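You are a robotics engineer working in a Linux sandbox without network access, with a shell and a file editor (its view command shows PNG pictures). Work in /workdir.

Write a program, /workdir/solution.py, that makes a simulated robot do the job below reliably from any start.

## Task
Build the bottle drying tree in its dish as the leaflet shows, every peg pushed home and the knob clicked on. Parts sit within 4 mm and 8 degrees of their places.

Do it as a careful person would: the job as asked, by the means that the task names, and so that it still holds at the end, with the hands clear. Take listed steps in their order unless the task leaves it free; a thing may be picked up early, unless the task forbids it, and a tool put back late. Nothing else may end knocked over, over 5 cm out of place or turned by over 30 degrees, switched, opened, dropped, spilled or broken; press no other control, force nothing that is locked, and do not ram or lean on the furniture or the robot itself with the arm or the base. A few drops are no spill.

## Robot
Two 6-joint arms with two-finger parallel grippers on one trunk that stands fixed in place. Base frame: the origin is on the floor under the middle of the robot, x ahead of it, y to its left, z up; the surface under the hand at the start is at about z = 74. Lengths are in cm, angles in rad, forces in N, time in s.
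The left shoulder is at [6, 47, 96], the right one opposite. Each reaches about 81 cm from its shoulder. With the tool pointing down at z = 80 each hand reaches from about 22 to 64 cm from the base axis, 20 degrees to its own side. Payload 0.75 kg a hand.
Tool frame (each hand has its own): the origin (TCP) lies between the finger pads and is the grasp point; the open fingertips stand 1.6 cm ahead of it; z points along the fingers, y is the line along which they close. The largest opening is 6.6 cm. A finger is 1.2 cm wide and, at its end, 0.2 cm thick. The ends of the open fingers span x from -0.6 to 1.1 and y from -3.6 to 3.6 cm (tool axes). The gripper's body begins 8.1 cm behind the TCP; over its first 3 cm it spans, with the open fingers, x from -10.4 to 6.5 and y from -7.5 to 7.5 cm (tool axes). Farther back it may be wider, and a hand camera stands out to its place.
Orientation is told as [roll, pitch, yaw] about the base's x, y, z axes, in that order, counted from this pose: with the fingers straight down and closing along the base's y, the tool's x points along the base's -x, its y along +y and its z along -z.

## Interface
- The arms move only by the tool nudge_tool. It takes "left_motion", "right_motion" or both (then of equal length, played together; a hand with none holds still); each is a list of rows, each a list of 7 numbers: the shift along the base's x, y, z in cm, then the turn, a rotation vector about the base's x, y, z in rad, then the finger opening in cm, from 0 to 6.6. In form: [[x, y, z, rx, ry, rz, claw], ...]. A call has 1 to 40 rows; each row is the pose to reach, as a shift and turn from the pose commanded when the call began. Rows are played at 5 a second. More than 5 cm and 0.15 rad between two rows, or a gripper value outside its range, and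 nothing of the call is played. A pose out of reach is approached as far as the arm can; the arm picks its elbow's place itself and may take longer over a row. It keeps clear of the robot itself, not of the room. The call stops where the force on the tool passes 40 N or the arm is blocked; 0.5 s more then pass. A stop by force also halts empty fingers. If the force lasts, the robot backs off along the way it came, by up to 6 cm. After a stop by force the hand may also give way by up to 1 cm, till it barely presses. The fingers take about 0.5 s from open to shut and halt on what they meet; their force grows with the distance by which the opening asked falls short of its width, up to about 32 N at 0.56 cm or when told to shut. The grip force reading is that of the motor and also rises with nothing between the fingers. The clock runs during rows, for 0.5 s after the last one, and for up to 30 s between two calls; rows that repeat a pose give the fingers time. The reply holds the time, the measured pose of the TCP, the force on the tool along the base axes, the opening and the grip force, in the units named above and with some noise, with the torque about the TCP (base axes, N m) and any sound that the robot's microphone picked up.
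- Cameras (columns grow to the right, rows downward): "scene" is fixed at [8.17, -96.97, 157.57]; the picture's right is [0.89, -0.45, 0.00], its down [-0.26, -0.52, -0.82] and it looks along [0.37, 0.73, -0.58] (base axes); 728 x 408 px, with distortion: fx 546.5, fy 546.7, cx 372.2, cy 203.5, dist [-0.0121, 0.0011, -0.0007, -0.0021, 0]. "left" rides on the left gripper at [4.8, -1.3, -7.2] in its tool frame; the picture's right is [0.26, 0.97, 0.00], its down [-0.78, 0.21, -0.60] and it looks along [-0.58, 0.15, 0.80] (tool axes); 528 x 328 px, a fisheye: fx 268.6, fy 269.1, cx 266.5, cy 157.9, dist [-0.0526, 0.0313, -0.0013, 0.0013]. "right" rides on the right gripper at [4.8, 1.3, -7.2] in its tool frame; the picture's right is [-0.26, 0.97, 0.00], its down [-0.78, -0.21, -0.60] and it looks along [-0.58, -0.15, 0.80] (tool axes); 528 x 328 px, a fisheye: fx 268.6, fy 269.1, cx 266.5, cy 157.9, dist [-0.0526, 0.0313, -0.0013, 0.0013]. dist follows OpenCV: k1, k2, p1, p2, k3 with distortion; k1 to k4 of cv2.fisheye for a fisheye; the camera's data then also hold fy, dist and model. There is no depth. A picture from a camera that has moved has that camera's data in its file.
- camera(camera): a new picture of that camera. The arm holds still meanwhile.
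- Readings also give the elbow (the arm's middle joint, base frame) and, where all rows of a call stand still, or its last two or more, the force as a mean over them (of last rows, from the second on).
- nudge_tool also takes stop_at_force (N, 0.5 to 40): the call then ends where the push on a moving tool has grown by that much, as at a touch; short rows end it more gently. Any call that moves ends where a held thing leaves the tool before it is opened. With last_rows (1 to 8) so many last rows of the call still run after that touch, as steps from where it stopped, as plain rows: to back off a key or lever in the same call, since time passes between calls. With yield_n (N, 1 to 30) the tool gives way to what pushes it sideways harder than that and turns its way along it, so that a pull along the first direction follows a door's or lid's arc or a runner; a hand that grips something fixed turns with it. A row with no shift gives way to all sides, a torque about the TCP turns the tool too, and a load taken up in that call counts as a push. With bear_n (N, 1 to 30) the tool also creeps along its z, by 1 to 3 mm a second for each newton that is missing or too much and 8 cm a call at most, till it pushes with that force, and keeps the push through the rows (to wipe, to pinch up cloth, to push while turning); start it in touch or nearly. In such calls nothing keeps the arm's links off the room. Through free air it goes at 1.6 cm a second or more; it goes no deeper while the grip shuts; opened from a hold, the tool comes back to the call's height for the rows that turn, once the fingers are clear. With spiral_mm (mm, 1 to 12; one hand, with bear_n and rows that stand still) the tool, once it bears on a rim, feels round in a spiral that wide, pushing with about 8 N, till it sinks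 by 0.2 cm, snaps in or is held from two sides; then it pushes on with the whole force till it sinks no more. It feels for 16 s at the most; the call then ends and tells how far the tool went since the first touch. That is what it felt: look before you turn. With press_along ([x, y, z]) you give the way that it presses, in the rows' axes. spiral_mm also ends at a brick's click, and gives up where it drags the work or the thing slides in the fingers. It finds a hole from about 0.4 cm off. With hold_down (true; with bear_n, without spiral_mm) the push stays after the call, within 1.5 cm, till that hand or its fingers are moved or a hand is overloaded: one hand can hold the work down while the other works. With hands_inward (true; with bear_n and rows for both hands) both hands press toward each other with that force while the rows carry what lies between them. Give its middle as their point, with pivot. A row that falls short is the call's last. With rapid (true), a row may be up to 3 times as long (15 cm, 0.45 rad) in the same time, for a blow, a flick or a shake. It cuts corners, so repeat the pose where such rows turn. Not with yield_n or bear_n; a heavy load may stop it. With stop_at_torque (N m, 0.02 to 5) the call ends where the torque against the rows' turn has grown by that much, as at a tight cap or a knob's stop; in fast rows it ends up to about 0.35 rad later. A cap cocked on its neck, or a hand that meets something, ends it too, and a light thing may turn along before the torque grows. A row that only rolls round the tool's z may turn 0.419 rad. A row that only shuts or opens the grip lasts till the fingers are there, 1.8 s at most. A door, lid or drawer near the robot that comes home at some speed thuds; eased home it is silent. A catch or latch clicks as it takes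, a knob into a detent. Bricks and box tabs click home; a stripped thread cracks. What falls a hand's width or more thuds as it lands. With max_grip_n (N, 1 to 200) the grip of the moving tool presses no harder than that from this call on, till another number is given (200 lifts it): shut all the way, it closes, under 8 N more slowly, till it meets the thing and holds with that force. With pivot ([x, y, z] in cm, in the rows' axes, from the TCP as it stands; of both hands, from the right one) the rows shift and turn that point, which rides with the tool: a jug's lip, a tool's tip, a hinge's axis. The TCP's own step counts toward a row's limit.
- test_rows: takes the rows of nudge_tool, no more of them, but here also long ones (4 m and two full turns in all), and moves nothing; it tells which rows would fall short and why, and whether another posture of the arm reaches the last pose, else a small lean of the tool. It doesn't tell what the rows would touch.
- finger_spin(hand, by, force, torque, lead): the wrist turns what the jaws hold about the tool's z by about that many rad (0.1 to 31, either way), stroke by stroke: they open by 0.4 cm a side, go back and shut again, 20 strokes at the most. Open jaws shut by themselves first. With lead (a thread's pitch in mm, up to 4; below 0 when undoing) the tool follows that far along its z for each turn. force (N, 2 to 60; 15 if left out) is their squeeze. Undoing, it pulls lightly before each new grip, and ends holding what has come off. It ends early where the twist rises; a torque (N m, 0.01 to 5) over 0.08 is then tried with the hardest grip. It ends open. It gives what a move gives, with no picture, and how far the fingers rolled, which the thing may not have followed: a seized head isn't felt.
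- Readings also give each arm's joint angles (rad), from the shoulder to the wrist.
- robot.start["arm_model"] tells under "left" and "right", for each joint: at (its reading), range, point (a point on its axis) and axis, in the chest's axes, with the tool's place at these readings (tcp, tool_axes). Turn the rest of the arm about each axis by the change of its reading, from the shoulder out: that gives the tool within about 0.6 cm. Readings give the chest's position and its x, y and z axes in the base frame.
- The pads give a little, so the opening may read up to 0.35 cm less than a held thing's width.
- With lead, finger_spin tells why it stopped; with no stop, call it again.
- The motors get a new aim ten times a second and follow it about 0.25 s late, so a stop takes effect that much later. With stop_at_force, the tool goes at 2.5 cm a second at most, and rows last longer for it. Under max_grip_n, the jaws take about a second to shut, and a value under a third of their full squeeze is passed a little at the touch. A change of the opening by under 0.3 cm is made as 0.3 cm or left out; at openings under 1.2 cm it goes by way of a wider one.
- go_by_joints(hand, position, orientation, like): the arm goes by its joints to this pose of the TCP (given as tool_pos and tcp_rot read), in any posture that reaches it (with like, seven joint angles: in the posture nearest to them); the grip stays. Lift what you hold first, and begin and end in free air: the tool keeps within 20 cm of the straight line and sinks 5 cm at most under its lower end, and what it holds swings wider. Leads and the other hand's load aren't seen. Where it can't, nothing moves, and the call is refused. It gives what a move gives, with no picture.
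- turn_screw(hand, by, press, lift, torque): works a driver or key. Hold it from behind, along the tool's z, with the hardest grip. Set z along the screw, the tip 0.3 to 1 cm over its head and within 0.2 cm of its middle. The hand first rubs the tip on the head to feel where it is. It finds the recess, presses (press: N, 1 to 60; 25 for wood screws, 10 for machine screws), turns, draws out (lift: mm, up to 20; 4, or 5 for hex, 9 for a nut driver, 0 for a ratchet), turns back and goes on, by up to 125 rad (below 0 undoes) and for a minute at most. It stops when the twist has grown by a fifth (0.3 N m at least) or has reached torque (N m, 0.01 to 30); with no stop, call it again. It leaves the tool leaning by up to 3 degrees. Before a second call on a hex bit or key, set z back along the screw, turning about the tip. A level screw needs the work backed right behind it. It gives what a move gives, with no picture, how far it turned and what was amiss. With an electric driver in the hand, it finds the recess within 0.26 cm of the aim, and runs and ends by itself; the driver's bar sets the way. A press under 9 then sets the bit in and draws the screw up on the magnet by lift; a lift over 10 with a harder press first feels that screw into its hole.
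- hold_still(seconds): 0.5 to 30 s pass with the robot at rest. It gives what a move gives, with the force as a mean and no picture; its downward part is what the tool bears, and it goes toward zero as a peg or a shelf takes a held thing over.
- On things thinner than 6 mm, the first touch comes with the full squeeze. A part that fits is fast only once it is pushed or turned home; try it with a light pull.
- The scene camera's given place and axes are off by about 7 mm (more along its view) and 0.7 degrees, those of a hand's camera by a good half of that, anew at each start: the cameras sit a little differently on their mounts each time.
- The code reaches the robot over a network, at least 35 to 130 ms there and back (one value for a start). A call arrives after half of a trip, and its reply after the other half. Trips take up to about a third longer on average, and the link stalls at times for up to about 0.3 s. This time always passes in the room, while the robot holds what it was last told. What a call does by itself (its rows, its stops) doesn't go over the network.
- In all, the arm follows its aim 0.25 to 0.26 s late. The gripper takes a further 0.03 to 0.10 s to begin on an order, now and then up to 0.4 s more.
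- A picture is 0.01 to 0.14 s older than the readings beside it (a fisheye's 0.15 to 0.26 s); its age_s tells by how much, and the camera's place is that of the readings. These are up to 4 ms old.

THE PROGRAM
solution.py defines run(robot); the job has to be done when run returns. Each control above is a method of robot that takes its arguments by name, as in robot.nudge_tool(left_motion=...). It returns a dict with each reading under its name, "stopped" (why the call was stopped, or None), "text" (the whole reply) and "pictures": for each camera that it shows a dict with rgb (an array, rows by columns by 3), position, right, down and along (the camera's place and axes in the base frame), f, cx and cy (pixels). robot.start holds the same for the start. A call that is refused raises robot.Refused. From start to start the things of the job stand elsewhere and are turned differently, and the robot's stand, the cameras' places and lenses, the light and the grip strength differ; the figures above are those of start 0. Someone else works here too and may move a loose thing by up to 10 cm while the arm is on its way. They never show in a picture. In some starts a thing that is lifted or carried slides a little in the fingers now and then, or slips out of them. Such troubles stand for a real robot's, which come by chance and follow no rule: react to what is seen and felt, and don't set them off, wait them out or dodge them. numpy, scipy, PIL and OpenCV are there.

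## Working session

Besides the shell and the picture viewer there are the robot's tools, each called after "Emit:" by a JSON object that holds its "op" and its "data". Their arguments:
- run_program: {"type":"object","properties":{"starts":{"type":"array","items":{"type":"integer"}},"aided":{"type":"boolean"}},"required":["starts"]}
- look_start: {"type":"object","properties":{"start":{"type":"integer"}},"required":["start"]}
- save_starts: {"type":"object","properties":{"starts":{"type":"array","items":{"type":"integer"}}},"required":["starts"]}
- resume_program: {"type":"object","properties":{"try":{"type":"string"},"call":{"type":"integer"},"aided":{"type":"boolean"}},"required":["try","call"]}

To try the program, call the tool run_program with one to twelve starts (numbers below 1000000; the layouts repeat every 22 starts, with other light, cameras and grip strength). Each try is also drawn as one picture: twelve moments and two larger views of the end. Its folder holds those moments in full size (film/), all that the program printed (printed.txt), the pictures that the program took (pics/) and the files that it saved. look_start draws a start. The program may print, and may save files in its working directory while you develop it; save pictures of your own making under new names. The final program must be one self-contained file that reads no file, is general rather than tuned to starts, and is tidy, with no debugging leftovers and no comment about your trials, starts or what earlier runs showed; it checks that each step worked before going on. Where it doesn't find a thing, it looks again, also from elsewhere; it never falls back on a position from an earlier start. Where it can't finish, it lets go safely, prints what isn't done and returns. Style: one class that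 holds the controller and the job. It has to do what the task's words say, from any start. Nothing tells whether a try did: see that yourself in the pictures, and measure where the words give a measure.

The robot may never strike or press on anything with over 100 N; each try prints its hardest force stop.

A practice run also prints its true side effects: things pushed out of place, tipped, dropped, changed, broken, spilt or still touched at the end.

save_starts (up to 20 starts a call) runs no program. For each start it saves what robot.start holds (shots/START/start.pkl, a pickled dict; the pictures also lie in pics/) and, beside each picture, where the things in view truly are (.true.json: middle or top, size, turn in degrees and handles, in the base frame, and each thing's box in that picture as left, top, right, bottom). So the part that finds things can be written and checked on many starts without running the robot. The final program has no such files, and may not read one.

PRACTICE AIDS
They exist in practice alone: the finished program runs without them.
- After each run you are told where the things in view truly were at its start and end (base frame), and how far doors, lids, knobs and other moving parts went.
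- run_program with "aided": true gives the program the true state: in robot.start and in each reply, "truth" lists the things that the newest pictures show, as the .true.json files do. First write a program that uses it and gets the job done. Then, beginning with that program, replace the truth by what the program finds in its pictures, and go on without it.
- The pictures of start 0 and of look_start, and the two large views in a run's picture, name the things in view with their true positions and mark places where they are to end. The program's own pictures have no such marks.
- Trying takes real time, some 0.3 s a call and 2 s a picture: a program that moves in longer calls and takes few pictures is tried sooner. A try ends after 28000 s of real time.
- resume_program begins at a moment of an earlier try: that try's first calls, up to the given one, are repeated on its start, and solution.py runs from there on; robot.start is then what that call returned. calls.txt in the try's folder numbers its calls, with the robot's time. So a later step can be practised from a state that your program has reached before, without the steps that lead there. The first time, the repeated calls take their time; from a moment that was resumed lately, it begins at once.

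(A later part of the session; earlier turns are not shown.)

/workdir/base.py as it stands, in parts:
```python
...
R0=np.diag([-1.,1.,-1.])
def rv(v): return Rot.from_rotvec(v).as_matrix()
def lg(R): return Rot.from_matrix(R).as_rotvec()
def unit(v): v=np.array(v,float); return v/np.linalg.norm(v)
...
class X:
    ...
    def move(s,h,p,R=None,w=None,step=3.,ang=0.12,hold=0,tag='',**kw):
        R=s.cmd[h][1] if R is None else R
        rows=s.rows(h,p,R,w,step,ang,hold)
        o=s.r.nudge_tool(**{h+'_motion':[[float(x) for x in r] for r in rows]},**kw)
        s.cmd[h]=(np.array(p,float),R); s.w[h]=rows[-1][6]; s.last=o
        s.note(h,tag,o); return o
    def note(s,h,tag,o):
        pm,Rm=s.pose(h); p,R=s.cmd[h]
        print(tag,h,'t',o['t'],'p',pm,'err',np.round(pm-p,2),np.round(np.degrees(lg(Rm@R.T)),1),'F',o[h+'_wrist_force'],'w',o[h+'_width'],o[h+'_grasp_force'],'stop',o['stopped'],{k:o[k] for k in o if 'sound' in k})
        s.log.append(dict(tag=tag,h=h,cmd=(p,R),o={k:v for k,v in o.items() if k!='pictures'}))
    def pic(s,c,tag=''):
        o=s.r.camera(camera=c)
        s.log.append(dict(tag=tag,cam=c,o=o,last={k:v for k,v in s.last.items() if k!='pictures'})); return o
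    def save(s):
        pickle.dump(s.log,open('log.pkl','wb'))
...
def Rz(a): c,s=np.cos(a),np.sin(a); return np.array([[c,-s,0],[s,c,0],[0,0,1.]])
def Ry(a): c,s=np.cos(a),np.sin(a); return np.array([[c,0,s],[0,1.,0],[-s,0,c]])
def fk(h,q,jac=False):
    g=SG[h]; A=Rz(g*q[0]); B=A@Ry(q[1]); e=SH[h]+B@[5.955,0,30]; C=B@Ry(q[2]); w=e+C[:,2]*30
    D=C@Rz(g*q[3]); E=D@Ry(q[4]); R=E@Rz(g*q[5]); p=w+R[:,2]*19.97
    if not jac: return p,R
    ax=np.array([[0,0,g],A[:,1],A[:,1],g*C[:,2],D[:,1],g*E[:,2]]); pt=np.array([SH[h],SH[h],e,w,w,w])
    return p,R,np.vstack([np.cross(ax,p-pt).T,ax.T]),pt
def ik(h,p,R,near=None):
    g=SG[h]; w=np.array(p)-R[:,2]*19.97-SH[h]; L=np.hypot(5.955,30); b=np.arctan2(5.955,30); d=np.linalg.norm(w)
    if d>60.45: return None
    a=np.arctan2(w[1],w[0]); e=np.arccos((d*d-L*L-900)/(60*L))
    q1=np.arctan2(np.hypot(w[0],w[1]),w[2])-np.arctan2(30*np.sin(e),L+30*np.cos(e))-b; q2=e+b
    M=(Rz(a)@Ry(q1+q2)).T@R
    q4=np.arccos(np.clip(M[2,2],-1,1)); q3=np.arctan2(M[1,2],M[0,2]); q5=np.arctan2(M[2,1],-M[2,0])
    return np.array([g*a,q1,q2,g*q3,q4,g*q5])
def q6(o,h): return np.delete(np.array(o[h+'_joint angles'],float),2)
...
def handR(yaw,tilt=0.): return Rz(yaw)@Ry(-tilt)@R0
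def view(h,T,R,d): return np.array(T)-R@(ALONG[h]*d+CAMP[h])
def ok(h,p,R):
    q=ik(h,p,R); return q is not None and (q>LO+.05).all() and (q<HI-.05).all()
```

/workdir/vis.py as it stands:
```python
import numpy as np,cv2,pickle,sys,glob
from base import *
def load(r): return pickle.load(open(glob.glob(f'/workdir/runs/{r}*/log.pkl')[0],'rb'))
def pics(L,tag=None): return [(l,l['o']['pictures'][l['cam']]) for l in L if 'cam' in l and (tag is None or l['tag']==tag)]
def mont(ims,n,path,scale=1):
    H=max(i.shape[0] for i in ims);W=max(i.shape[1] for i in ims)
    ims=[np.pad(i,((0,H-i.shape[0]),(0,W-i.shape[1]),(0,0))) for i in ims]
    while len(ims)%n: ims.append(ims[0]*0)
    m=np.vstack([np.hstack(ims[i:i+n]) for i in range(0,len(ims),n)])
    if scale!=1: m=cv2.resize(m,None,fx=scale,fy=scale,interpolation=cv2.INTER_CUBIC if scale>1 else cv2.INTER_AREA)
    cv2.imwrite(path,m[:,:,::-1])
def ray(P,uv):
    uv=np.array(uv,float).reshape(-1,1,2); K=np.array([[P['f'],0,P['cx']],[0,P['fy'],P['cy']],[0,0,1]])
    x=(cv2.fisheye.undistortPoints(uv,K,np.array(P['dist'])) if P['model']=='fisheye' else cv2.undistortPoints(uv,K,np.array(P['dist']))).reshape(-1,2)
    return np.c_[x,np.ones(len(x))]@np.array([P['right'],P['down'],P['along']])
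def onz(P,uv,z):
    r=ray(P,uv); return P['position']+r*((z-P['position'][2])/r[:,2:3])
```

View /workdir/v/a.png

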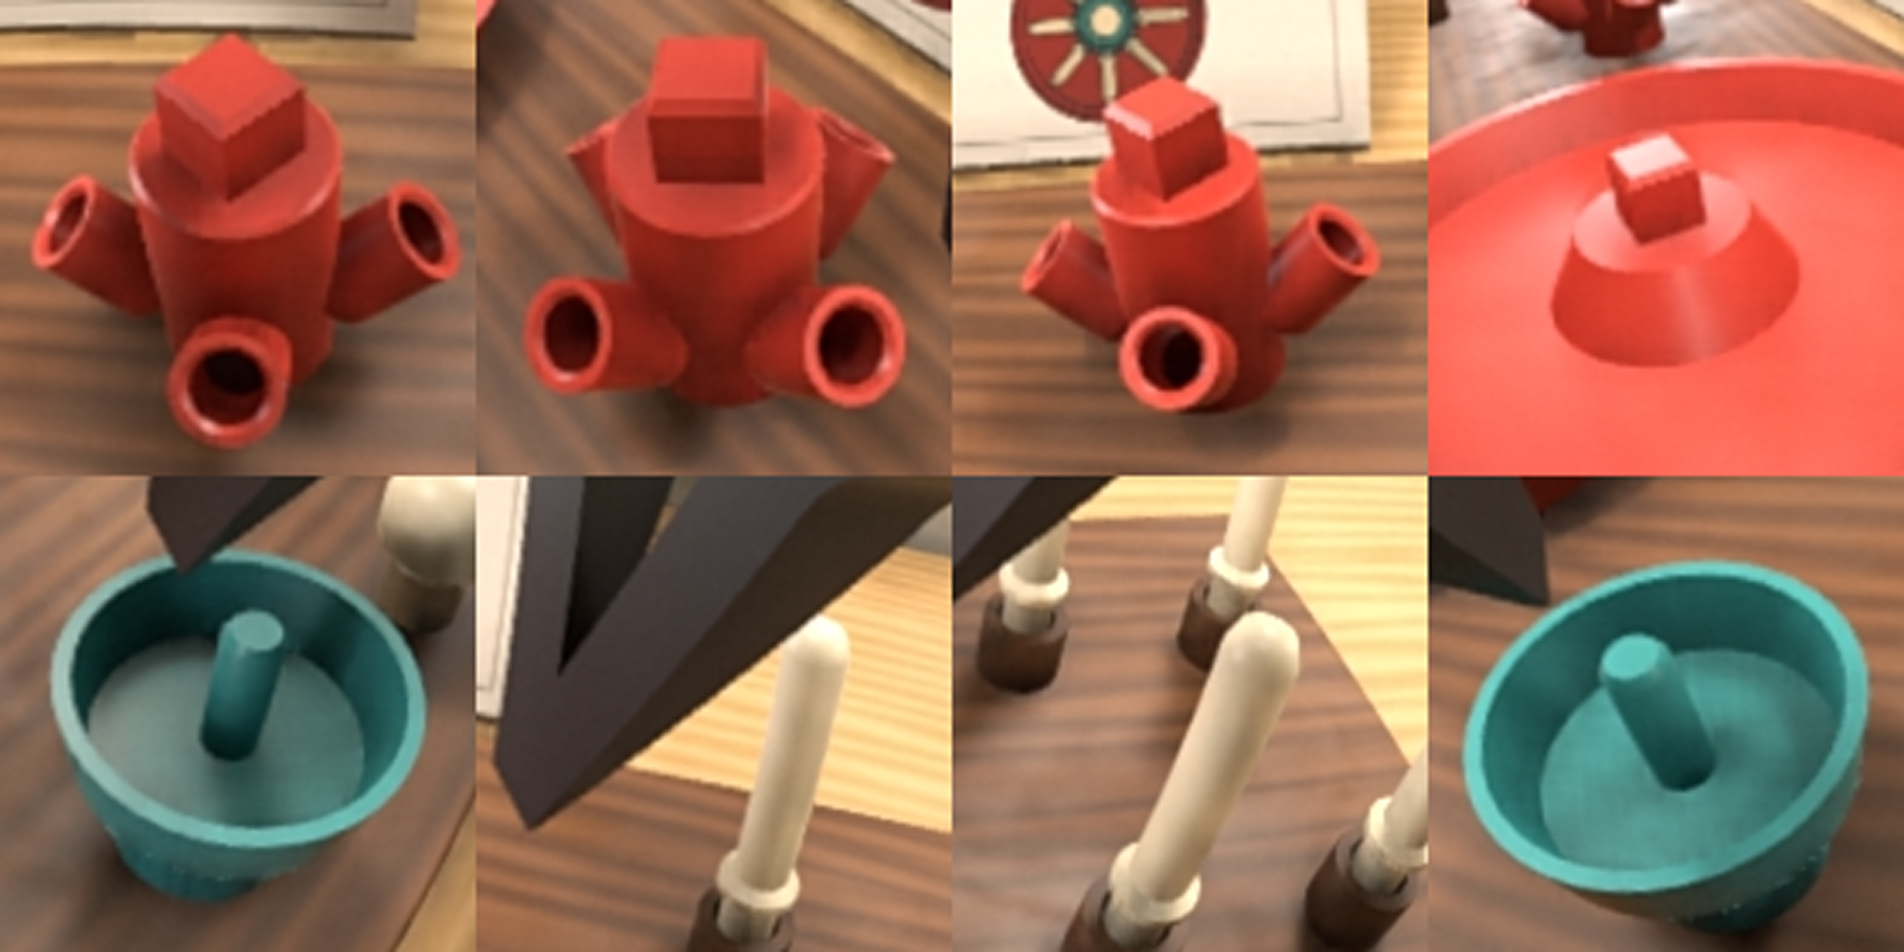

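```bash
cd /workdir
cat > geo.py <<'EOF'
import numpy as np,cv2
from base import *
class Lathe:
    """solid of revolution; prof runs from the axis at the bottom outwards, up and back in"""
    def __init__(s,prof,rings,sil=None,o=(0,0,0),A=np.eye(3)):
        s.prof=np.array(prof,float); s.rings=np.array(rings,float).reshape(-1,2); s.o=np.array(o,float); s.A=A
        s.z0=s.prof[:,1].min()-.1; s.mask=None
        s.sil=range(len(prof)-1) if sil is None else sil
    def inside(s,P):
        if s.mask is None:
            poly=np.vstack([s.prof,s.prof[::-1]*[-1,1]]); g=np.round((poly+[.2,-s.z0])*50).astype(np.int32)
            m=np.zeros((g[:,1].max()+5,g[:,0].max()+5),np.uint8); cv2.fillPoly(m,[g],1)
            s.mask=cv2.erode(m,np.ones((3,3),np.uint8))[:,10:]>0
        Q=(P-s.o)@s.A
        i=np.clip(((Q[...,2]-s.z0)*50+.5).astype(int),0,s.mask.shape[0]-1); j=np.minimum((np.hypot(Q[...,0],Q[...,1])*50+.5).astype(int),s.mask.shape[1]-1)
        return s.mask[i,j]
    def edges(s,c,step,counts=None):
        c=(c-s.o)@s.A; P=[];T=[]; rho=np.hypot(c[0],c[1]); a0=np.arctan2(c[1],c[0]); cn=[]
        def cnt(n):
            cn.append(n if counts is None else counts[len(cn)]); return cn[-1]
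        for r,z in s.rings:
            a=np.linspace(0,2*np.pi,cnt(max(10,int(2*np.pi*r/step))),endpoint=False)
            P.append(np.c_[r*np.cos(a),r*np.sin(a),a*0+z]); T.append(np.c_[-np.sin(a),np.cos(a),a*0])
        for k in s.sil:
            (r0,z0),(r1,z1)=s.prof[k],s.prof[k+1]; L=np.hypot(r1-r0,z1-z0); nr,nz=(z1-z0)/L,(r0-r1)/L
            x=(nr*r0+nz*(z0-c[2]))/(nr*rho+1e-12); n=cnt(0 if abs(x)>.95 else max(1,int(L/step)))
            if n==0: continue
            u=(np.arange(n)+.5)/n; r=r0+u*(r1-r0); z=z0+u*(z1-z0)
            for a in a0+np.array([-1,1])*np.arccos(np.clip(x,-1,1)):
                P.append(np.c_[r*np.cos(a),r*np.sin(a),z]); T.append(np.tile([-nz*np.cos(a),-nz*np.sin(a),nr],(n,1)))
        return np.vstack(P)@s.A.T+s.o,np.vstack(T)@s.A.T,cn
class Post:
    def __init__(s,h,z0,z1,ch,yaw): s.h,s.z0,s.z1,s.ch,s.A=h,z0,z1,ch,Rz(yaw)
    def inside(s,P):
        Q=P@s.A; m=np.maximum(abs(Q[...,0]),abs(Q[...,1]))
        return (m<s.h-.02)&(Q[...,2]>s.z0-.1)&(Q[...,2]<s.z1-.02)&(m+Q[...,2]<s.h+s.z1-s.ch-.03)
    def edges(s,c,step,counts=None):
        P=[];T=[];h=s.h; n=max(2,int(1.5/step)); u=((np.arange(n)+.5)/n)[:,None]
        for k in range(4):
            A=s.A@Rz(k*np.pi/2); t=h-s.ch
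            for a,b in [([h,-h,s.z0],[h,h,s.z0]),([h,h,s.z0],[h,h,s.z1-s.ch]),([h,-h,s.z1-s.ch],[h,h,s.z1-s.ch]),([t,-t,s.z1],[t,t,s.z1])]:
                a,b=A@a,A@b; P.append(a+u*(b-a)); T.append(np.tile(unit(b-a),(n,1)))
        return np.vstack(P),np.vstack(T),None
def proj(P,Xc):
    """camera coordinates to pixels"""
    x,y,z=Xc[...,0],Xc[...,1],Xc[...,2]; k=P['dist']
    if P['model']=='fisheye':
        r=np.hypot(x,y)+1e-9; t=np.arctan2(r,z); q=t*t; f=t*(1+q*(k[0]+q*(k[1]+q*(k[2]+q*k[3]))))/r; x,y=x*f,y*f
    else:
        x,y=x/z,y/z; q=x*x+y*y; f=1+q*(k[0]+q*(k[1]+q*k[4])); x,y=x*f+2*k[2]*x*y+k[3]*(q+2*x*x),y*f+k[2]*(q+2*y*y)+2*k[3]*x*y
    return np.stack([P['f']*x+P['cx'],P['fy']*y+P['cy']],-1)
def camR(P):
    u,_,v=np.linalg.svd(np.column_stack([P['right'],P['down'],P['along']])); return u@v
MARCH=np.r_[.08,.16,.26,np.arange(.4,4,.14),np.arange(4,9,.3)]
def visible(pts,c,solids):
    d=c-pts; d/=np.linalg.norm(d,axis=1)[:,None]; Q=pts[:,None]+d[:,None]*MARCH[:,None]
    hid=np.zeros(len(pts),bool)
    for s in solids: hid|=s.inside(Q).any(1)
    return ~hid
def hub(g):
    r,H,a=g['r'],g['H'],g['ang']; S=[Lathe([(0,0),(r,0),(r,H),(0,H)],[(r,0),(r,H)],[1]),Post(g['h'],H,7.0,g['ch'],np.pi/4)]
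    for k in range(4):
        A=Rz(k*np.pi/2); ro,ri=g['ro'],g['ri']
        S.append(Lathe([(0,-3.),(ro,-3.),(ro,0),(ri,0),(ri,-2),(0,-2)],[(ro,0),(ri,0)],[1],A@[g['mr'],0,g['mz']],A@Ry(a)))
    return S
def dish(g):
    p=[(0,0),(g['rb'],0),(9.3,g['zr']),(g['rin'],g['zr']),(g['rf'],g['zf']),(g['rc'],g['zf']),(g['rt'],g['zt']),(0,g['zt'])]
    return [Lathe(p,p[1:7],[1,5]),Post(g['h'],g['zt'],4.2,g['ch'],0)]
def peg(g):
    r=g['r']; top=[(r*np.cos(a),8.2-r+r*np.sin(a)) for a in np.linspace(0,np.pi/2,7)]
    p=[(0,0),(g['rp'],0),(g['rp'],g['z0']),(g['rc'],g['z0']),(g['rc'],g['z1']),(r,g['z1'])]+top
    return [Lathe(p,[p[3],p[4]],[1,3,5,6,7,8,9,10]),Lathe([(g['hi'],0),(g['ho'],0),(g['ho'],g['hz']),(g['hi'],g['hz']),(g['hi'],0)],[(g['ho'],0),(g['ho'],g['hz'])],[1])]
def cup(g):
    p=[(0,0),(g['rb'],0),(g['rb'],g['zb']),(g['r1'],g['zb']),(2.9,g['zr']),(g['rin'],g['zr']),(g['rf'],g['zf']),(g['rp'],g['zf']),(g['rp'],4.8-g['ch']),(g['rp']-g['ch'],4.8),(0,4.8)]
    return [Lathe(p,[p[i] for i in (1,3,4,5,6,7,9)],[1,3,7])]
def knob(g):
    top=[(g['r']*np.cos(a),g['zc']+g['rz']*np.sin(a)) for a in np.linspace(-.85,np.pi/2,17)]
    p=[(0,0),(g['rs'],0),(g['rs'],top[0][1])]+top
    return [Lathe(p,[p[1]],[1]+list(range(3,18)))]
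G=dict(hub=dict(r=1.6,H=5.5,ang=.78,h=.75,ch=.12,ro=.85,ri=.57,mr=3.35,mz=3.6),
 dish=dict(rb=8.5,zr=1.8,rin=9.,rf=8.2,zf=.4,rc=2.8,rt=1.8,zt=2.7,h=.75,ch=.12),
 peg=dict(r=.6,rp=.53,z0=2.2,z1=2.5,rc=.85,hi=.65,ho=.95,hz=1.4),
 cup=dict(rb=1.6,zb=2.,r1=2.4,zr=4.,rin=2.65,rf=2.2,zf=2.3,rp=.45,ch=.1),
 knob=dict(r=1.4,rz=1.4,zc=2.6,rs=.9))
MK=dict(hub=hub,dish=dish,peg=peg,cup=cup,knob=knob)
def grad(P):
    if 'g' not in P:
        im=cv2.GaussianBlur(P['rgb'].astype(np.float32),(0,0),.6)
        P['g']=im
    return P['g']
def search(P,uv,n,rng,bias=1.):
    o=np.arange(-rng-1,rng+1.01,.5); t=np.c_[-n[:,1],n[:,0]]; v=0
    for k in(-1,0,1):
        q=(uv[:,None]+t[:,None]*k+n[:,None]*o[:,None]).astype(np.float32)
        v=v+cv2.remap(grad(P),q[...,0],q[...,1],cv2.INTER_LINEAR,borderMode=cv2.BORDER_REPLICATE)/3
    g=np.linalg.norm(v[:,2:]-v[:,:-2],axis=2); o=o[1:-1]
    pk=(g[:,1:-1]>=g[:,2:])&(g[:,1:-1]>g[:,:-2]); sc=np.sqrt(g[:,1:-1])*pk*np.exp(-.5*bias*(o[1:-1]/rng)**2*2)
    j=sc.argmax(1)+1; i=np.arange(len(j)); a,b,c=g[i,j-1],g[i,j],g[i,j+1]
    return o[j]+.25*(a-c)/np.minimum(a-2*b+c,-1e-6),np.where(sc.max(1)>0,b,0)
def model_pts(S,c,step,counts=None):
    e=[s.edges(c,step,None if counts is None else counts[i]) for i,s in enumerate(S)]
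    return np.vstack([x[0] for x in e]),np.vstack([x[1] for x in e]),[x[2] for x in e]
def measure(P,S,R,t,rng,step=.15):
    """R,t object pose in camera"""
    c=-R.T@t; X,T,cn=model_pts(S,c,step); v=visible(X,c,S)
    uv=proj(P,X@R.T+t); d=proj(P,(X+.02*T)@R.T+t)-uv; L=np.linalg.norm(d,axis=1)+1e-9; n=np.c_[-d[:,1],d[:,0]]/L[:,None]
    H,W=P['rgb'].shape[:2]; v&=(uv>4).all(1)&(uv[:,0]<W-5)&(uv[:,1]<H-5)
    if 'fm' in P: v[v]&=~P['fm'][uv[v,1].astype(int),uv[v,0].astype(int)]
    if v.sum()<5: return None
    off,g=search(P,uv[v],n[v],rng)
    return dict(v=v,X=X[v],uv=uv[v],n=n[v],tgt=uv[v]+n[v]*off[:,None],w=np.clip((g-3)/12,0,1),cn=cn,off=off)
def fitpose(P,S,R,t,rngs=(10,7,5,3,2,2),sr=.1,st=1.):
    Ra,ta=R,t
    for rng in rngs:
        m=measure(P,S,R,t,rng)
        if m is None: break
        for it in range(3):
            Y=m['X']@R.T; uv=proj(P,Y+t); r=((m['tgt']-uv)*m['n']).sum(1)
            Jt=np.stack([((proj(P,Y+t+e*1e-3)-uv)*m['n']).sum(1)*1e3 for e in np.eye(3)],1); J=np.c_[np.cross(Y,Jt),Jt]
            w=m['w']/(1+(r/(rng/4))**2)/(rng/2)**2; Wp=np.diag([sr**-2]*3+[st**-2]*3)
            d=np.linalg.solve(J.T@(J*w[:,None])+Wp,J.T@(w*r)+Wp@np.r_[lg(Ra@R.T),ta-t]); R=rv(d[:3])@R; t=t+d[3:]
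    return R,t,m
def draw(P,ms,r=70,k=3.4):
    uv=np.vstack([m['uv'] for m in ms]); c=(uv.min(0)+uv.max(0))/2; r=max(r,(uv.max(0)-uv.min(0)).max()/2+5); k=k*70/r
    M=np.array([[-k,0,k*(c[0]+r)],[0,-k,k*(c[1]+r)]]); n=int(round(2*r*k))
    im=cv2.warpAffine(P['rgb'],M,(n,n),flags=cv2.INTER_CUBIC)
    for p in uv: cv2.circle(im,tuple(int(x) for x in np.round(M@[*p,1])),1,(0,255,0),-1)
    return im
EOF
cat > cal1.py <<'EOF'
from vis import *
from geo import *
import json
np.set_printoptions(precision=2,suppress=True)
ps=pics(load('004'))[:22]+pics(load('003'))[4:11]
im=np.median([p['rgb'].max(2) for l,p in ps],0); mx=np.percentile([p['rgb'][:,:,0] for l,p in ps],85,axis=0)
FM=cv2.dilate((mx<95).astype(np.uint8),np.ones((7,7),np.uint8))>0
cv2.imwrite('v/fm.png',FM*255)
for l,p in ps: p['fm']=FM
def init(P,pos,yaw):
    C=camR(P); return C.T@Rz(yaw),C.T@(np.array(pos)-P['position'])
def coarse(P,S,R,t,col,rad=25):
    c=-R.T@t; X,T,_=model_pts(S,c,.15); v=visible(X,c,S); uv=proj(P,X[v]@R.T+t)
    d=proj(P,(X[v]+.02*T[v])@R.T+t)-uv; n=np.c_[-d[:,1],d[:,0]]; n/=np.linalg.norm(n,axis=1)[:,None]
    f=col(grad(P)); gx=cv2.Sobel(f,-1,1,0)*~FM; gy=cv2.Sobel(f,-1,0,1)*~FM; best=(0,0,0)
    for dx in range(-rad,rad+1):
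        for dy in range(-rad,rad+1):
            x=np.clip(uv[:,0]+dx,0,527).astype(int);y=np.clip(uv[:,1]+dy,0,327).astype(int)
            best=max(best,(np.sqrt(abs(gx[y,x]*n[:,0]+gy[y,x]*n[:,1])).sum(),dx,dy))
    Q=rv(np.array([-best[2],best[1],0])/268.); return Q@R,Q@t
def bundle(name,V,free,its=6):
    g=G[name]
    for it in range(its):
        S=MK[name](g); n=len(free); Hs=np.zeros((n+6*len(V),)*2); b=np.zeros(len(Hs)); rs=[]
        Ss=[MK[name]({**g,k:g[k]+1e-3}) for k in free]; rng=[4,3,3,2,2,1.5,1.5,1.5,1.5,1.5][it]
        for i,v in enumerate(V):
            P,R,t=v[:3]; m=measure(P,S,R,t,rng); v[3:]=[m]; c=-R.T@t; Y=m['X']@R.T; uv=m['uv']; r=m['off']
            Jt=np.stack([((proj(P,Y+t+e*1e-3)-uv)*m['n']).sum(1)*1e3 for e in np.eye(3)],1)
            Jg=np.stack([(Jt*((model_pts(s,c,.15,m['cn'])[0][m['v']]-m['X'])@R.T)).sum(1)*1e3 for s in Ss],1)
            J=np.c_[Jg,np.cross(Y,Jt),Jt]; w=m['w']/(1+(r/(rng/3))**2); ix=np.r_[0:n,n+6*i:n+6*i+6]
            Hs[np.ix_(ix,ix)]+=J.T@(J*w[:,None]); b[ix]+=J.T@(w*r); rs.append(r[m['w']>.5])
        Hs+=np.diag([200.]*n+[3000,3000,3000,30,30,30]*len(V)); d=np.linalg.solve(Hs,b)
        for k,x in zip(free,d): g[k]+=x
        for i,v in enumerate(V): e=d[n+6*i:n+6*i+6]; v[1]=rv(e[:3])@v[1]; v[2]=v[2]+e[3:]
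    print(name,{k:round(float(x),3) for k,x in g.items()},np.median(abs(np.concatenate(rs))))
red=lambda im:im[...,0]/(im[...,1]+im[...,2]+40)*100
if __name__=='__main__':
    V=[]
    for l,P in ps[:10]+[ps[25]]:
        S=hub(G['hub']); R,t=init(P,[41.5,-8.5,75],0); R,t=coarse(P,S,R,t,red); R,t,m=fitpose(P,S,R,t); V.append([P,R,t,m])
    bundle('hub',V,list(G['hub']),10);bundle('hub',V,list(G['hub']),10)
    for P,R,t,m in V:
        C=camR(P); print(np.degrees(lg(C@R)),C@t+P['position']-[41.5,-8.5,75])
    mont([draw(v[0],[v[3]]) for v in V][:8],4,'v/a.png')
EOF
time python3 cal1.py
```

```text
hub {'r': 1.72, 'H': 5.311, 'ang': 0.763, 'h': 0.809, 'ch': 0.143, 'ro': 0.932, 'ri': 0.582, 'mr': 3.289, 'mz': 3.416} 0.3406912535429001
hub {'r': 1.692, 'H': 5.327, 'ang': 0.723, 'h': 0.796, 'ch': 0.145, 'ro': 0.92, 'ri': 0.611, 'mr': 3.195, 'mz': 3.413} 0.3039831519126892
[-3.27 -1.18  3.37] [ 0.79 -0.56  0.72]
[-3.1  -1.21  3.47] [ 0.64 -0.32  0.61]
[-2.67 -1.37  3.59] [ 0.43 -0.19  0.54]
[-2.46 -1.24  3.56] [ 0.22 -0.22  0.49]
[-2.57 -1.1   3.33] [ 0.06 -0.3   0.42]
[-2.59 -1.02  2.69] [ 0.19 -0.23  0.58]
[-2.96 -1.3   3.62] [ 0.06 -0.07  0.28]
[-2.95 -1.87  3.46] [ 0.55 -0.1   0.66]
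[-2.99 -0.58  3.34] [ 0.84 -0.6   0.44]
[-3.23 -0.72  3.19] [ 0.88 -0.7   0.74]
[-2.06 -0.62  3.59] [-0.46 -0.33  0.06][ WARN:0@0.584] global loadsave.cpp:1063 imwrite_ Unsupported depth image for selected encoder is fallbacked to CV_8U.

real	0m6.432s
user	0m6.035s
sys	0m0.249s
```

View /workdir/v/a.png

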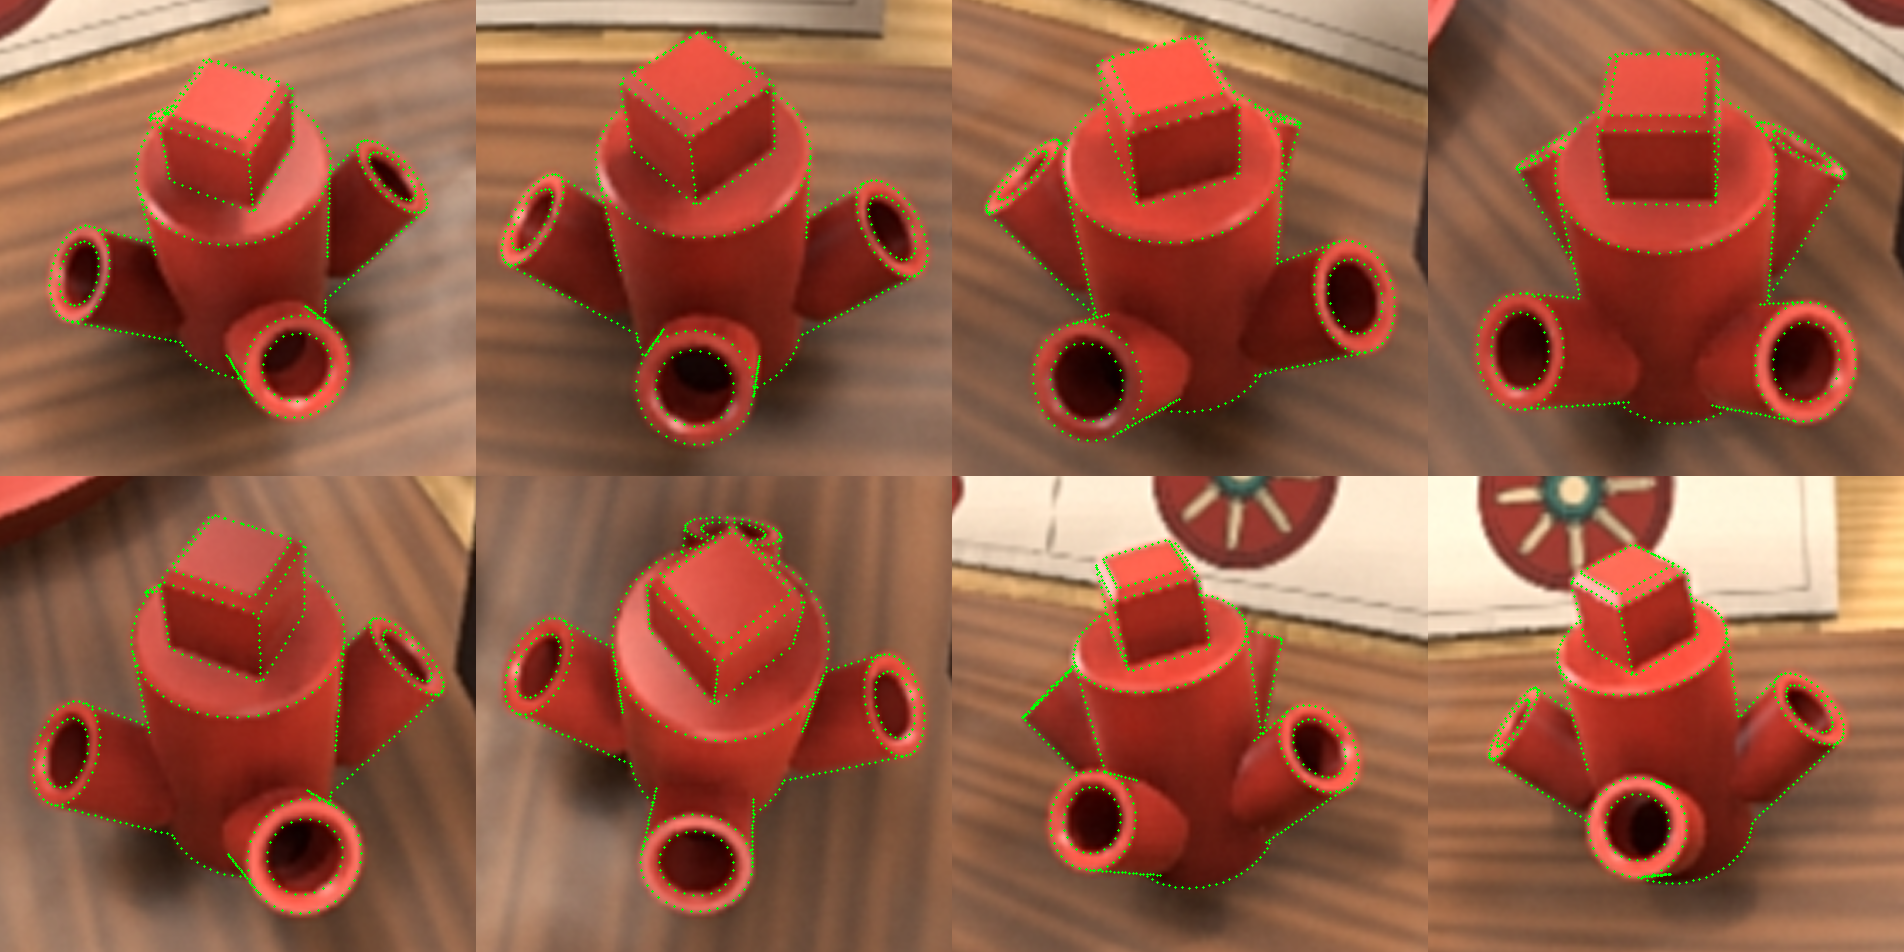

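```bash
cd /workdir; cat > cal2.py <<'EOF'
from cal1 import *
G['hub'].update(r=1.7,H=5.4,ang=.7,h=.8,ch=.15,ro=.94,ri=.6,mr=3.22,mz=3.42)
V=[]
for l,P in ps[:10]:
    S=hub(G['hub']); R,t=init(P,[41.5,-8.5,75],0); R,t=coarse(P,S,R,t,red); R,t,m=fitpose(P,S,R,t); V.append([P,R,t,m])
for k in range(4): bundle('hub',V,list(G['hub']),10)
# corrected world->camera
def corr(P):
    for Q,R,t,m in V:
        if Q is P: return R,t-R@[41.5,-8.5,75]
    C=camR(P); E=rv(np.radians([-2.8,-1.2,3.4])); R=C.T@E
    tcp=P['position']+C[:,2]*15
    return R,C.T@(tcp+[.4,-.3,.5]-P['position'])-R@tcp
lum=lambda im:im[...,1]+im[...,2]
teal=lambda im:im[...,1]/(im[...,0]+im[...,1]+40)*100
out=[]
def do(name,items,col,rad=12,n=3,show=(0,1),free=None):
    W=[]
    for i,pos,yaw in items:
        P=ps[i][1]; R,t=corr(P); t=t+R@pos; R=R@Rz(yaw); S=MK[name](G[name]); R,t=coarse(P,S,R,t,col,rad); R,t,m=fitpose(P,S,R,t,sr=.01,st=.3); W.append([P,R,t,m])
    for k in range(n): bundle(name,W,free or list(G[name]),10)
    out.extend(draw(W[i][0],[W[i][3]],30) for i in show)
    for (i,pos,yaw),w in zip(items,W):
        R,t=corr(w[0]); print(i,R.T@(w[2]-t),end='; ')
    print()
do('dish',[(i,[37,9,75],0) for i in (10,11,4,5,7,13,14,16)],red)
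do('peg',[(3,[43,-19.5,75],0),(4,[43,-19.5,75],0),(6,[43,-19.5,75],0),(7,[43,-19.5,75],0),(7,[34.5,-19.5,75],0),(1,[43,-19.5,75],0),(2,[43,-19.5,75],0),(9,[43,-19.5,75],0)],lum,show=(2,4))
do('cup',[(i,[27.,-5.6,75],0) for i in (12,14,15,16)],teal,35,show=(2,3))
do('knob',[(i,[23.6,-12.4,75],0) for i in (4,5,9,16,13)],lum,20,show=(0,2))
mont(out,4,'v/a.png')
EOF
time python3 cal2.py 2>&1 | grep -v WARN
```

```text
hub {'r': 1.693, 'H': 5.327, 'ang': 0.723, 'h': 0.796, 'ch': 0.146, 'ro': 0.92, 'ri': 0.612, 'mr': 3.196, 'mz': 3.415} 0.2985449656844139
hub {'r': 1.693, 'H': 5.328, 'ang': 0.723, 'h': 0.796, 'ch': 0.146, 'ro': 0.919, 'ri': 0.613, 'mr': 3.196, 'mz': 3.416} 0.30441664904356003
hub {'r': 1.693, 'H': 5.327, 'ang': 0.723, 'h': 0.796, 'ch': 0.146, 'ro': 0.92, 'ri': 0.613, 'mr': 3.196, 'mz': 3.415} 0.300867035984993
hub {'r': 1.693, 'H': 5.328, 'ang': 0.723, 'h': 0.796, 'ch': 0.146, 'ro': 0.919, 'ri': 0.613, 'mr': 3.196, 'mz': 3.416} 0.3028808534145355
dish {'rb': 7.856, 'zr': 2.201, 'rin': 9.301, 'rf': 8.047, 'zf': 0.82, 'rc': 2.948, 'rt': 1.622, 'zt': 3.061, 'h': 0.789, 'ch': 0.097} 0.2777925655245781
dish {'rb': 7.745, 'zr': 2.292, 'rin': 9.3, 'rf': 7.895, 'zf': 0.837, 'rc': 2.934, 'rt': 1.593, 'zt': 3.124, 'h': 0.798, 'ch': 0.145} 0.1916191652417183
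dish {'rb': 7.727, 'zr': 2.334, 'rin': 9.3, 'rf': 7.895, 'zf': 0.837, 'rc': 2.931, 'rt': 1.573, 'zt': 3.107, 'h': 0.798, 'ch': 0.144} 0.12770003080368042
10 [36.08  9.13 74.61]; 11 [36.53  9.27 74.98]; 4 [36.97  8.69 75.07]; 5 [37.    8.73 75.07]; 7 [36.93  8.75 74.99]; 13 [37.3   8.91 75.22]; 14 [36.81  9.09 75.09]; 16 [37.58  8.96 75.76]; 
peg {'r': 0.584, 'rp': 0.577, 'z0': 2.219, 'z1': 2.639, 'rc': 0.84, 'hi': 0.65, 'ho': 1.07, 'hz': 1.564} 0.21320320665836334
peg {'r': 0.582, 'rp': 0.583, 'z0': 2.549, 'z1': 2.639, 'rc': 0.843, 'hi': 0.65, 'ho': 1.068, 'hz': 1.56} 0.2056063562631607
peg {'r': 0.581, 'rp': 0.579, 'z0': 2.638, 'z1': 2.638, 'rc': 0.847, 'hi': 0.65, 'ho': 1.065, 'hz': 1.553} 0.20539087802171707
3 [ 42.89 -19.38  75.31]; 4 [ 43.34 -19.47  75.02]; 6 [ 42.88 -19.47  75.18]; 7 [ 42.81 -19.44  75.24]; 7 [ 34.41 -19.39  75.38]; 1 [ 42.89 -19.36  75.14]; 2 [ 42.87 -19.36  75.25]; 9 [ 42.92 -19.35  75.13]; 
cup {'rb': 1.612, 'zb': 2.019, 'r1': 2.278, 'zr': 3.811, 'rin': 2.605, 'rf': 2.313, 'zf': 2.312, 'rp': 0.482, 'ch': 0.089} 0.2713218107819557
cup {'rb': 1.512, 'zb': 1.982, 'r1': 2.039, 'zr': 3.824, 'rin': 2.606, 'rf': 2.317, 'zf': 2.365, 'rp': 0.493, 'ch': 0.112} 0.23840516060590744
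cup {'rb': 1.446, 'zb': 2.025, 'r1': 1.677, 'zr': 3.86, 'rin': 2.607, 'rf': 2.191, 'zf': 2.278, 'rp': 0.49, 'ch': 0.112} 0.2134486883878708
12 [24.17 -4.88 74.93]; 14 [24.47 -5.5  75.69]; 15 [24.22 -4.52 75.09]; 16 [24.42 -5.7  74.95]; 
knob {'r': 1.508, 'rz': 1.229, 'zc': 2.313, 'rs': 0.99} 0.14270898699760437
knob {'r': 1.503, 'rz': 1.254, 'zc': 2.305, 'rs': 0.991} 0.13278155028820038
knob {'r': 1.501, 'rz': 1.255, 'zc': 2.307, 'rs': 0.991} 0.1375594288110733
4 [ 23.03 -13.11  75.43]; 5 [ 23.   -13.06  75.37]; 9 [ 22.99 -12.79  75.42]; 16 [ 23.2  -12.57  75.86]; 13 [ 23.25 -12.74  75.64]; 
real	0m17.261s
user	0m17.128s
sys	0m0.113s
```

View /workdir/v/a.png

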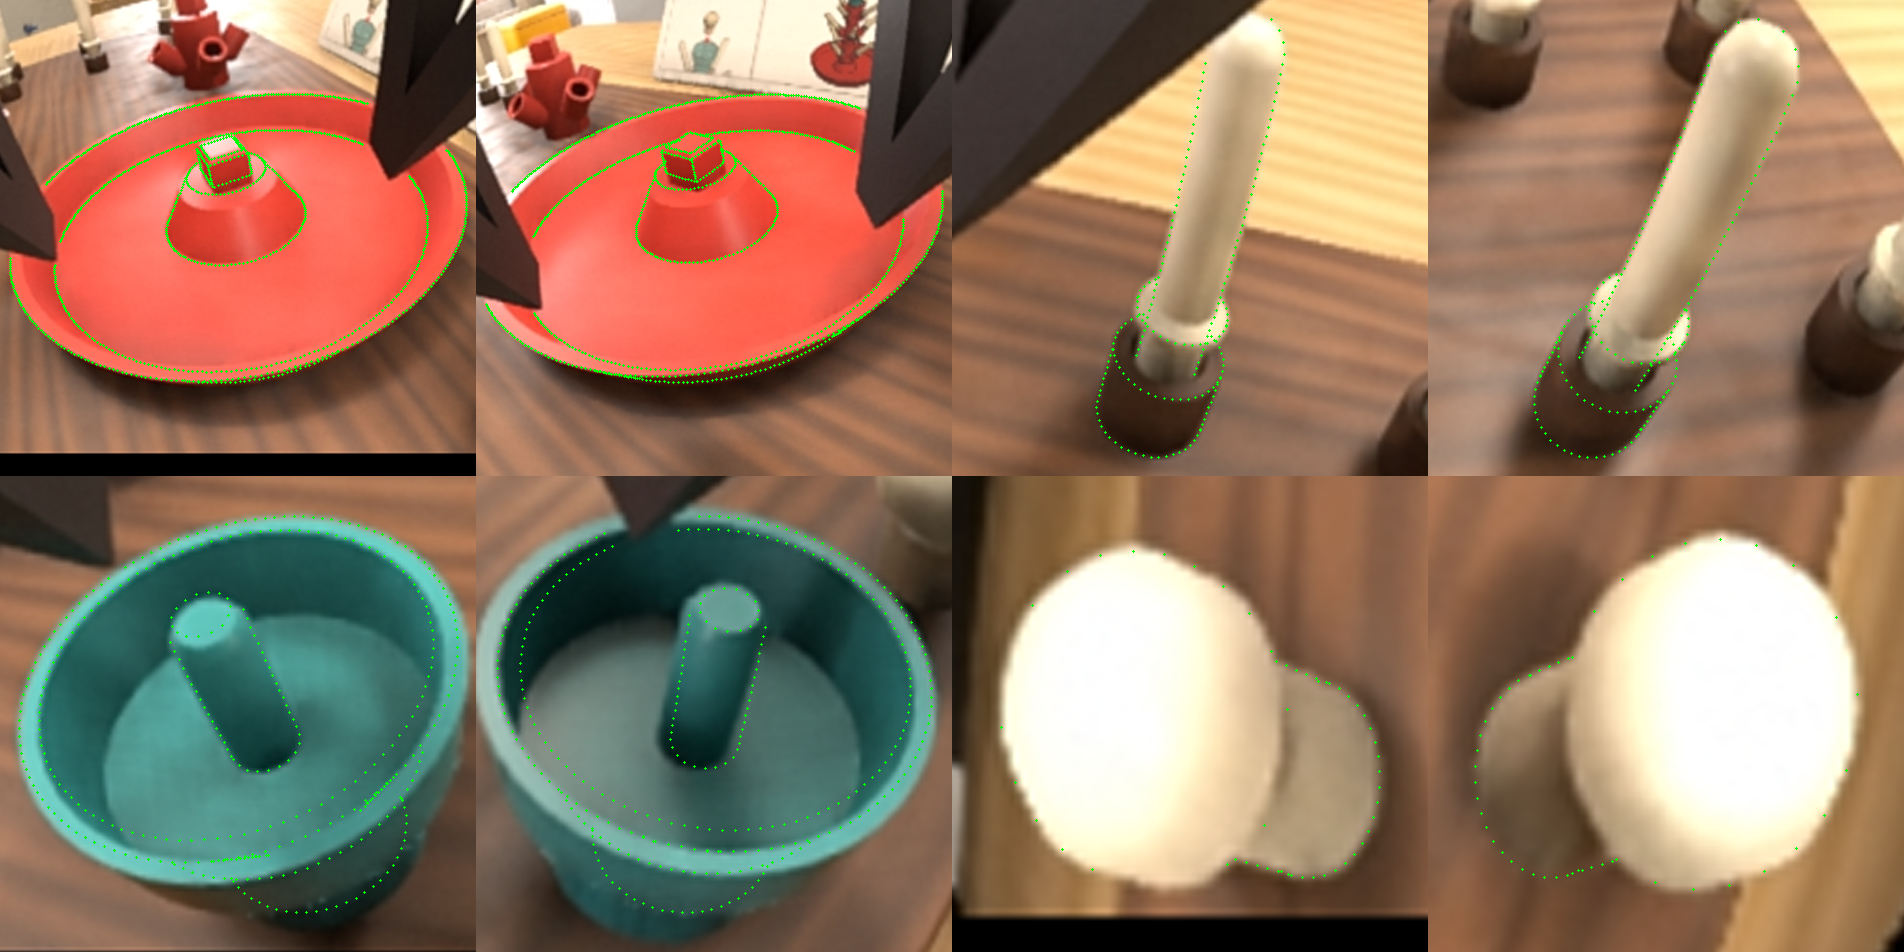

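```bash
cd /workdir; python3 -c "
from vis import *
np.set_printoptions(precision=2,suppress=True,linewidth=160)
L=[l for l in load('004') if l.get('h')=='right'][:20]
h='right'; qp=None
for l in L:
    q=q6(l['o'],h); qc=ik(h,*l['cmd']); p,R,J,_=fk(h,q,True)
    tau=J[:3].T@np.array(l['o'][h+'_wrist_force'])/100+J[3:].T@np.array(l['o'][h+'_ft_torque'])
    if qp is not None: print(np.round((qc-qp)*1000).astype(int),np.round((qc-q)*1000).astype(int),tau,p-l['o'][h+'_tool_pos'])
    qp=qc
ims=[]
for s in range(8):
    d=pickle.load(open(f'shots/{s}/start.pkl','rb'))
    ims.append(d['pictures']['right']['rgb'][::-1,::-1][130:270,120:400])
mont(ims,4,'v/a.png',1.6)
"
```

```text
[  49  154  111    0 -265   49] [ 7 22 -4 -3 -7 11] [-0.5  -1.03 -0.93 -0.23 -0.23 -0.05] [ 0.03 -0.02  0.05]
[ -30  -22   69    0  -47 -430] [  3   0   1 -17  -9   8] [-0.19 -0.43 -1.5  -0.06 -0.93  0.  ] [ 0.01 -0.02 -0.03]
[ -29  -24   43    0  -19 -429] [  3  -9   0 -23  -9  10] [-0.11 -0.24 -1.41  0.03 -0.92  0.09] [0.   0.01 0.03]
[ -33   -3    6    0   -3 -433] [  3 -13   6 -26 -22  13] [-0.13  0.08 -1.25  0.02 -0.98  0.05] [-0.04  0.    0.02]
[ -31   18  -32    0   14 -431] [  4   2  12 -26 -47  11] [0.21 0.4  1.83 0.19 1.18 0.11] [ 0.02 -0.04  0.07]
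[ 111  137 -255 -272  262 -218] [ 12 -13  38 -28 -61  17] [-0.58  0.69  1.68  0.1   1.09  0.05] [-0.01  0.01 -0.  ]
[ -25 -407  743  235 -780 1132] [ 18   2   2 -44 -19  51] [ 0.07  0.26 -1.01 -0.08 -0.6  -0.08] [0.02 0.03 0.08]
[ 121   59 -100 -220  104  670] [ 11  27 -24 -19   3  27] [-0.35  0.31  1.17 -0.02  0.6  -0.03] [-0.02  0.02 -0.  ]
[-202  452 -840  468  838   -6] [ -2  30 -46  -4  17   8] [ 0.13  0.58  1.73 -0.13  1.31 -0.04] [-0.04 -0.04 -0.04]
[ 124 -131  220 -212 -304  652] [  1  -6 -11   9   5   0] [-0.29 -0.47 -2.   -0.11 -1.46 -0.04] [-0.03  0.    0.02]
[   37  -111   -72     0   183 -1063] [ 16 -12 -14 -17  -1   5] [-0.32  0.87  0.67 -0.16  0.12  0.02] [0.01 0.01 0.04]
[   -7     5   388   320  -711 -1116] [  4   8  15 -22 -42  16] [ 0.34 -0.51 -0.36  0.12 -0.06  0.01] [ 0.04 -0.05 -0.01]
[ 183  -30   55 -405 -102  951] [ 14  -6  -5 -48  -8  55] [-0.51  0.56 -0.4  -0.14 -0.42 -0.04] [ 0.   -0.   -0.06]
[-126  -41 -329   85  766  214] [  6  -3 -16 -14  -1  24] [ 0.04  1.08  0.89 -0.05  0.21 -0.03] [-0.05  0.02  0.03]
[  71  -65  370    0 -305   71] [ 12  -2  -4 -14  -4  21] [-0.35 -0.14 -1.56 -0.17 -1.01 -0.03] [-0. -0.  0.]
[   2  138 -155    0   17  602] [  6  30 -37  -2  11   9] [-0.24  0.52  1.75 -0.12  1.12 -0.06] [-0.04  0.01 -0.  ]
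[  -58   -80   145     0   -65 -1058] [  9  -7   6 -31 -19  21] [-0.17 -0.37 -1.51 -0.01 -0.88  0.03] [ 0.04 -0.04  0.  ]
[ 232 -202  413 -510 -453 1130] [ 10  10  -6 -27   0  41] [ 0.14  0.15 -1.49 -0.15 -0.8  -0.03] [-0.04  0.03  0.03]
[  11  397 -755  198  671  724] [-13  24 -35  16   8   0] [-0.1  -0.05  1.42  0.09  1.13 -0.03] [-0.02  0.02  0.03]
```

View /workdir/v/a.png

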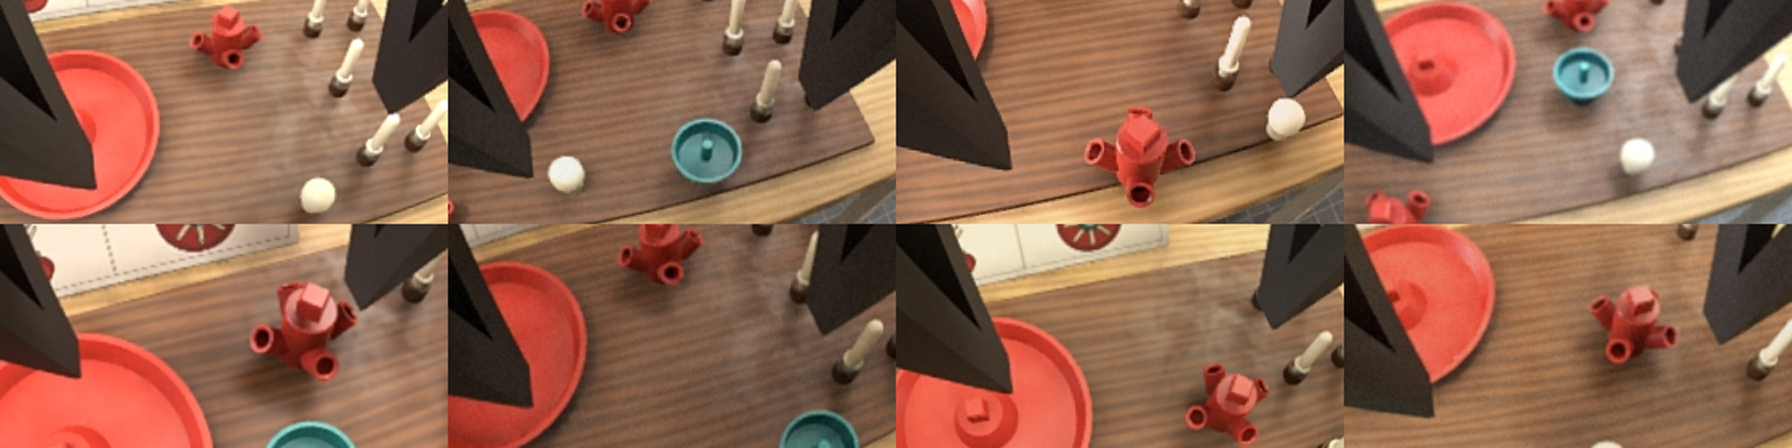

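```bash
cd /workdir; cat >> base.py <<'EOF'
def q7(q): return [float(x) for x in np.insert(q,2,0)]
def rpy(R): return [float(x) for x in Rot.from_matrix(R@R0.T).as_euler('xyz')]
EOF
cat > e3.py <<'EOF'
import contextlib,io
def run(robot):
    s=X(robot)
    with contextlib.redirect_stdout(io.StringIO()): go(s,robot)
    s.save()
def go(s,robot):
    def joints(h,p,R):
        o=robot.go_by_joints(hand=h,position=[float(x) for x in p],orientation=rpy(R),like=q7(ik(h,p,R))); s.last=o; s.cmd[h]=(np.array(p,float),R); s.note(h,'joints',o)
    joints('left',[30,50,105],R0)
    h='right'; T=[41.5,-8.5,79.5]
    R=handR(.8,0.1); p=view(h,T,R,17); joints(h,p+[0,0,6],R); s.move(h,p,R,tag='arr'); s.pic(h,'stair')
    for k in range(3):
        o=robot.hold_still(seconds=2); s.last=o; s.note(h,'still',o)
    q0=ik(h,p,R); st=np.array([1,1,-1,1,1,1])*.005
    for i,k in enumerate(list(range(1,11))+list(range(9,-11,-1))+list(range(-9,1))):
        s.move(h,*fk(h,q0+st*k),tag='stair')
        if i%2: s.pic(h,'stair')
    for w in (5,3.5,2,1.2,0,6.6):
        R=handR(.8,0.3); s.move(h,[38,-22,97],R,w=w,hold=4,tag='fing'); s.pic(h,'fing')
    def orbit(h,T,L,tag,zmin):
        for a,t,r,d in L:
            R=handR(a,t)@Rz(r); p=view(h,T,R,d)
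            if not ok(h,p,R) or p[2]<zmin or p[0]<20: continue
            s.move(h,p,R,hold=2,tag=tag); s.pic(h,tag)
    orbit(h,T,[(.8,.3,0,22),(.8,-.3,0,18),(.8,-.7,0,16),(.8,0,.8,18),(1.6,.3,0,22),(1.6,0,0,30),(0,0,0,28),(-.6,0,0,18),(-.6,.3,0,22),(0,-.5,0,18)],'cal',86)
    s.move(h,[30,-20,100],handR(.5))
    s.move(h,[30,-40,100],handR(.5))
    h='left'; s.move(h,[38,30,100],handR(-.5))
    for w in (5,3.5,2,1.2,0,6.6):
        R=handR(-.8,0.3); s.move(h,[38,32,97],R,w=w,hold=4,tag='fing'); s.pic(h,'fing')
    orbit(h,[41.5,26.5,79.5],[(0,0,0,18),(-.8,.3,0,22),(-.8,-.3,0,18),(-.8,-.7,0,16),(-.8,0,-.8,18),(-1.6,.3,0,22),(-1.6,0,0,30),(0,0,0,28),(.6,0,0,18),(.6,.3,0,22),(0,-.5,0,18)],'cal',86)
    orbit(h,[23.3,24.7,79.5],[(0,-.6,0,18),(-.8,-.5,0,18),(-1.6,-.3,0,18),(-1.6,0,0,20),(-2.2,0,0,20)],'cal2',88)
    s.move(h,[35,15,95],handR(-.8))
    orbit(h,[37,9,78],[(-.8,0,0,20),(-.8,0,0,15),(-1.4,0,0,16),(-1.4,-.4,0,15),(-.3,.2,0,18),(-.8,.5,0,22)],'dish',82)
    orbit(h,[41.5,-8.5,79.5],[(-.9,.4,0,25),(-1.1,.3,0,22),(-1.1,.5,0,25)],'cal3',86)
    s.move(h,[35,25,100],handR(-.8))
EOF
cat base.py e3.py > solution.py
```

```text
(no output)
```

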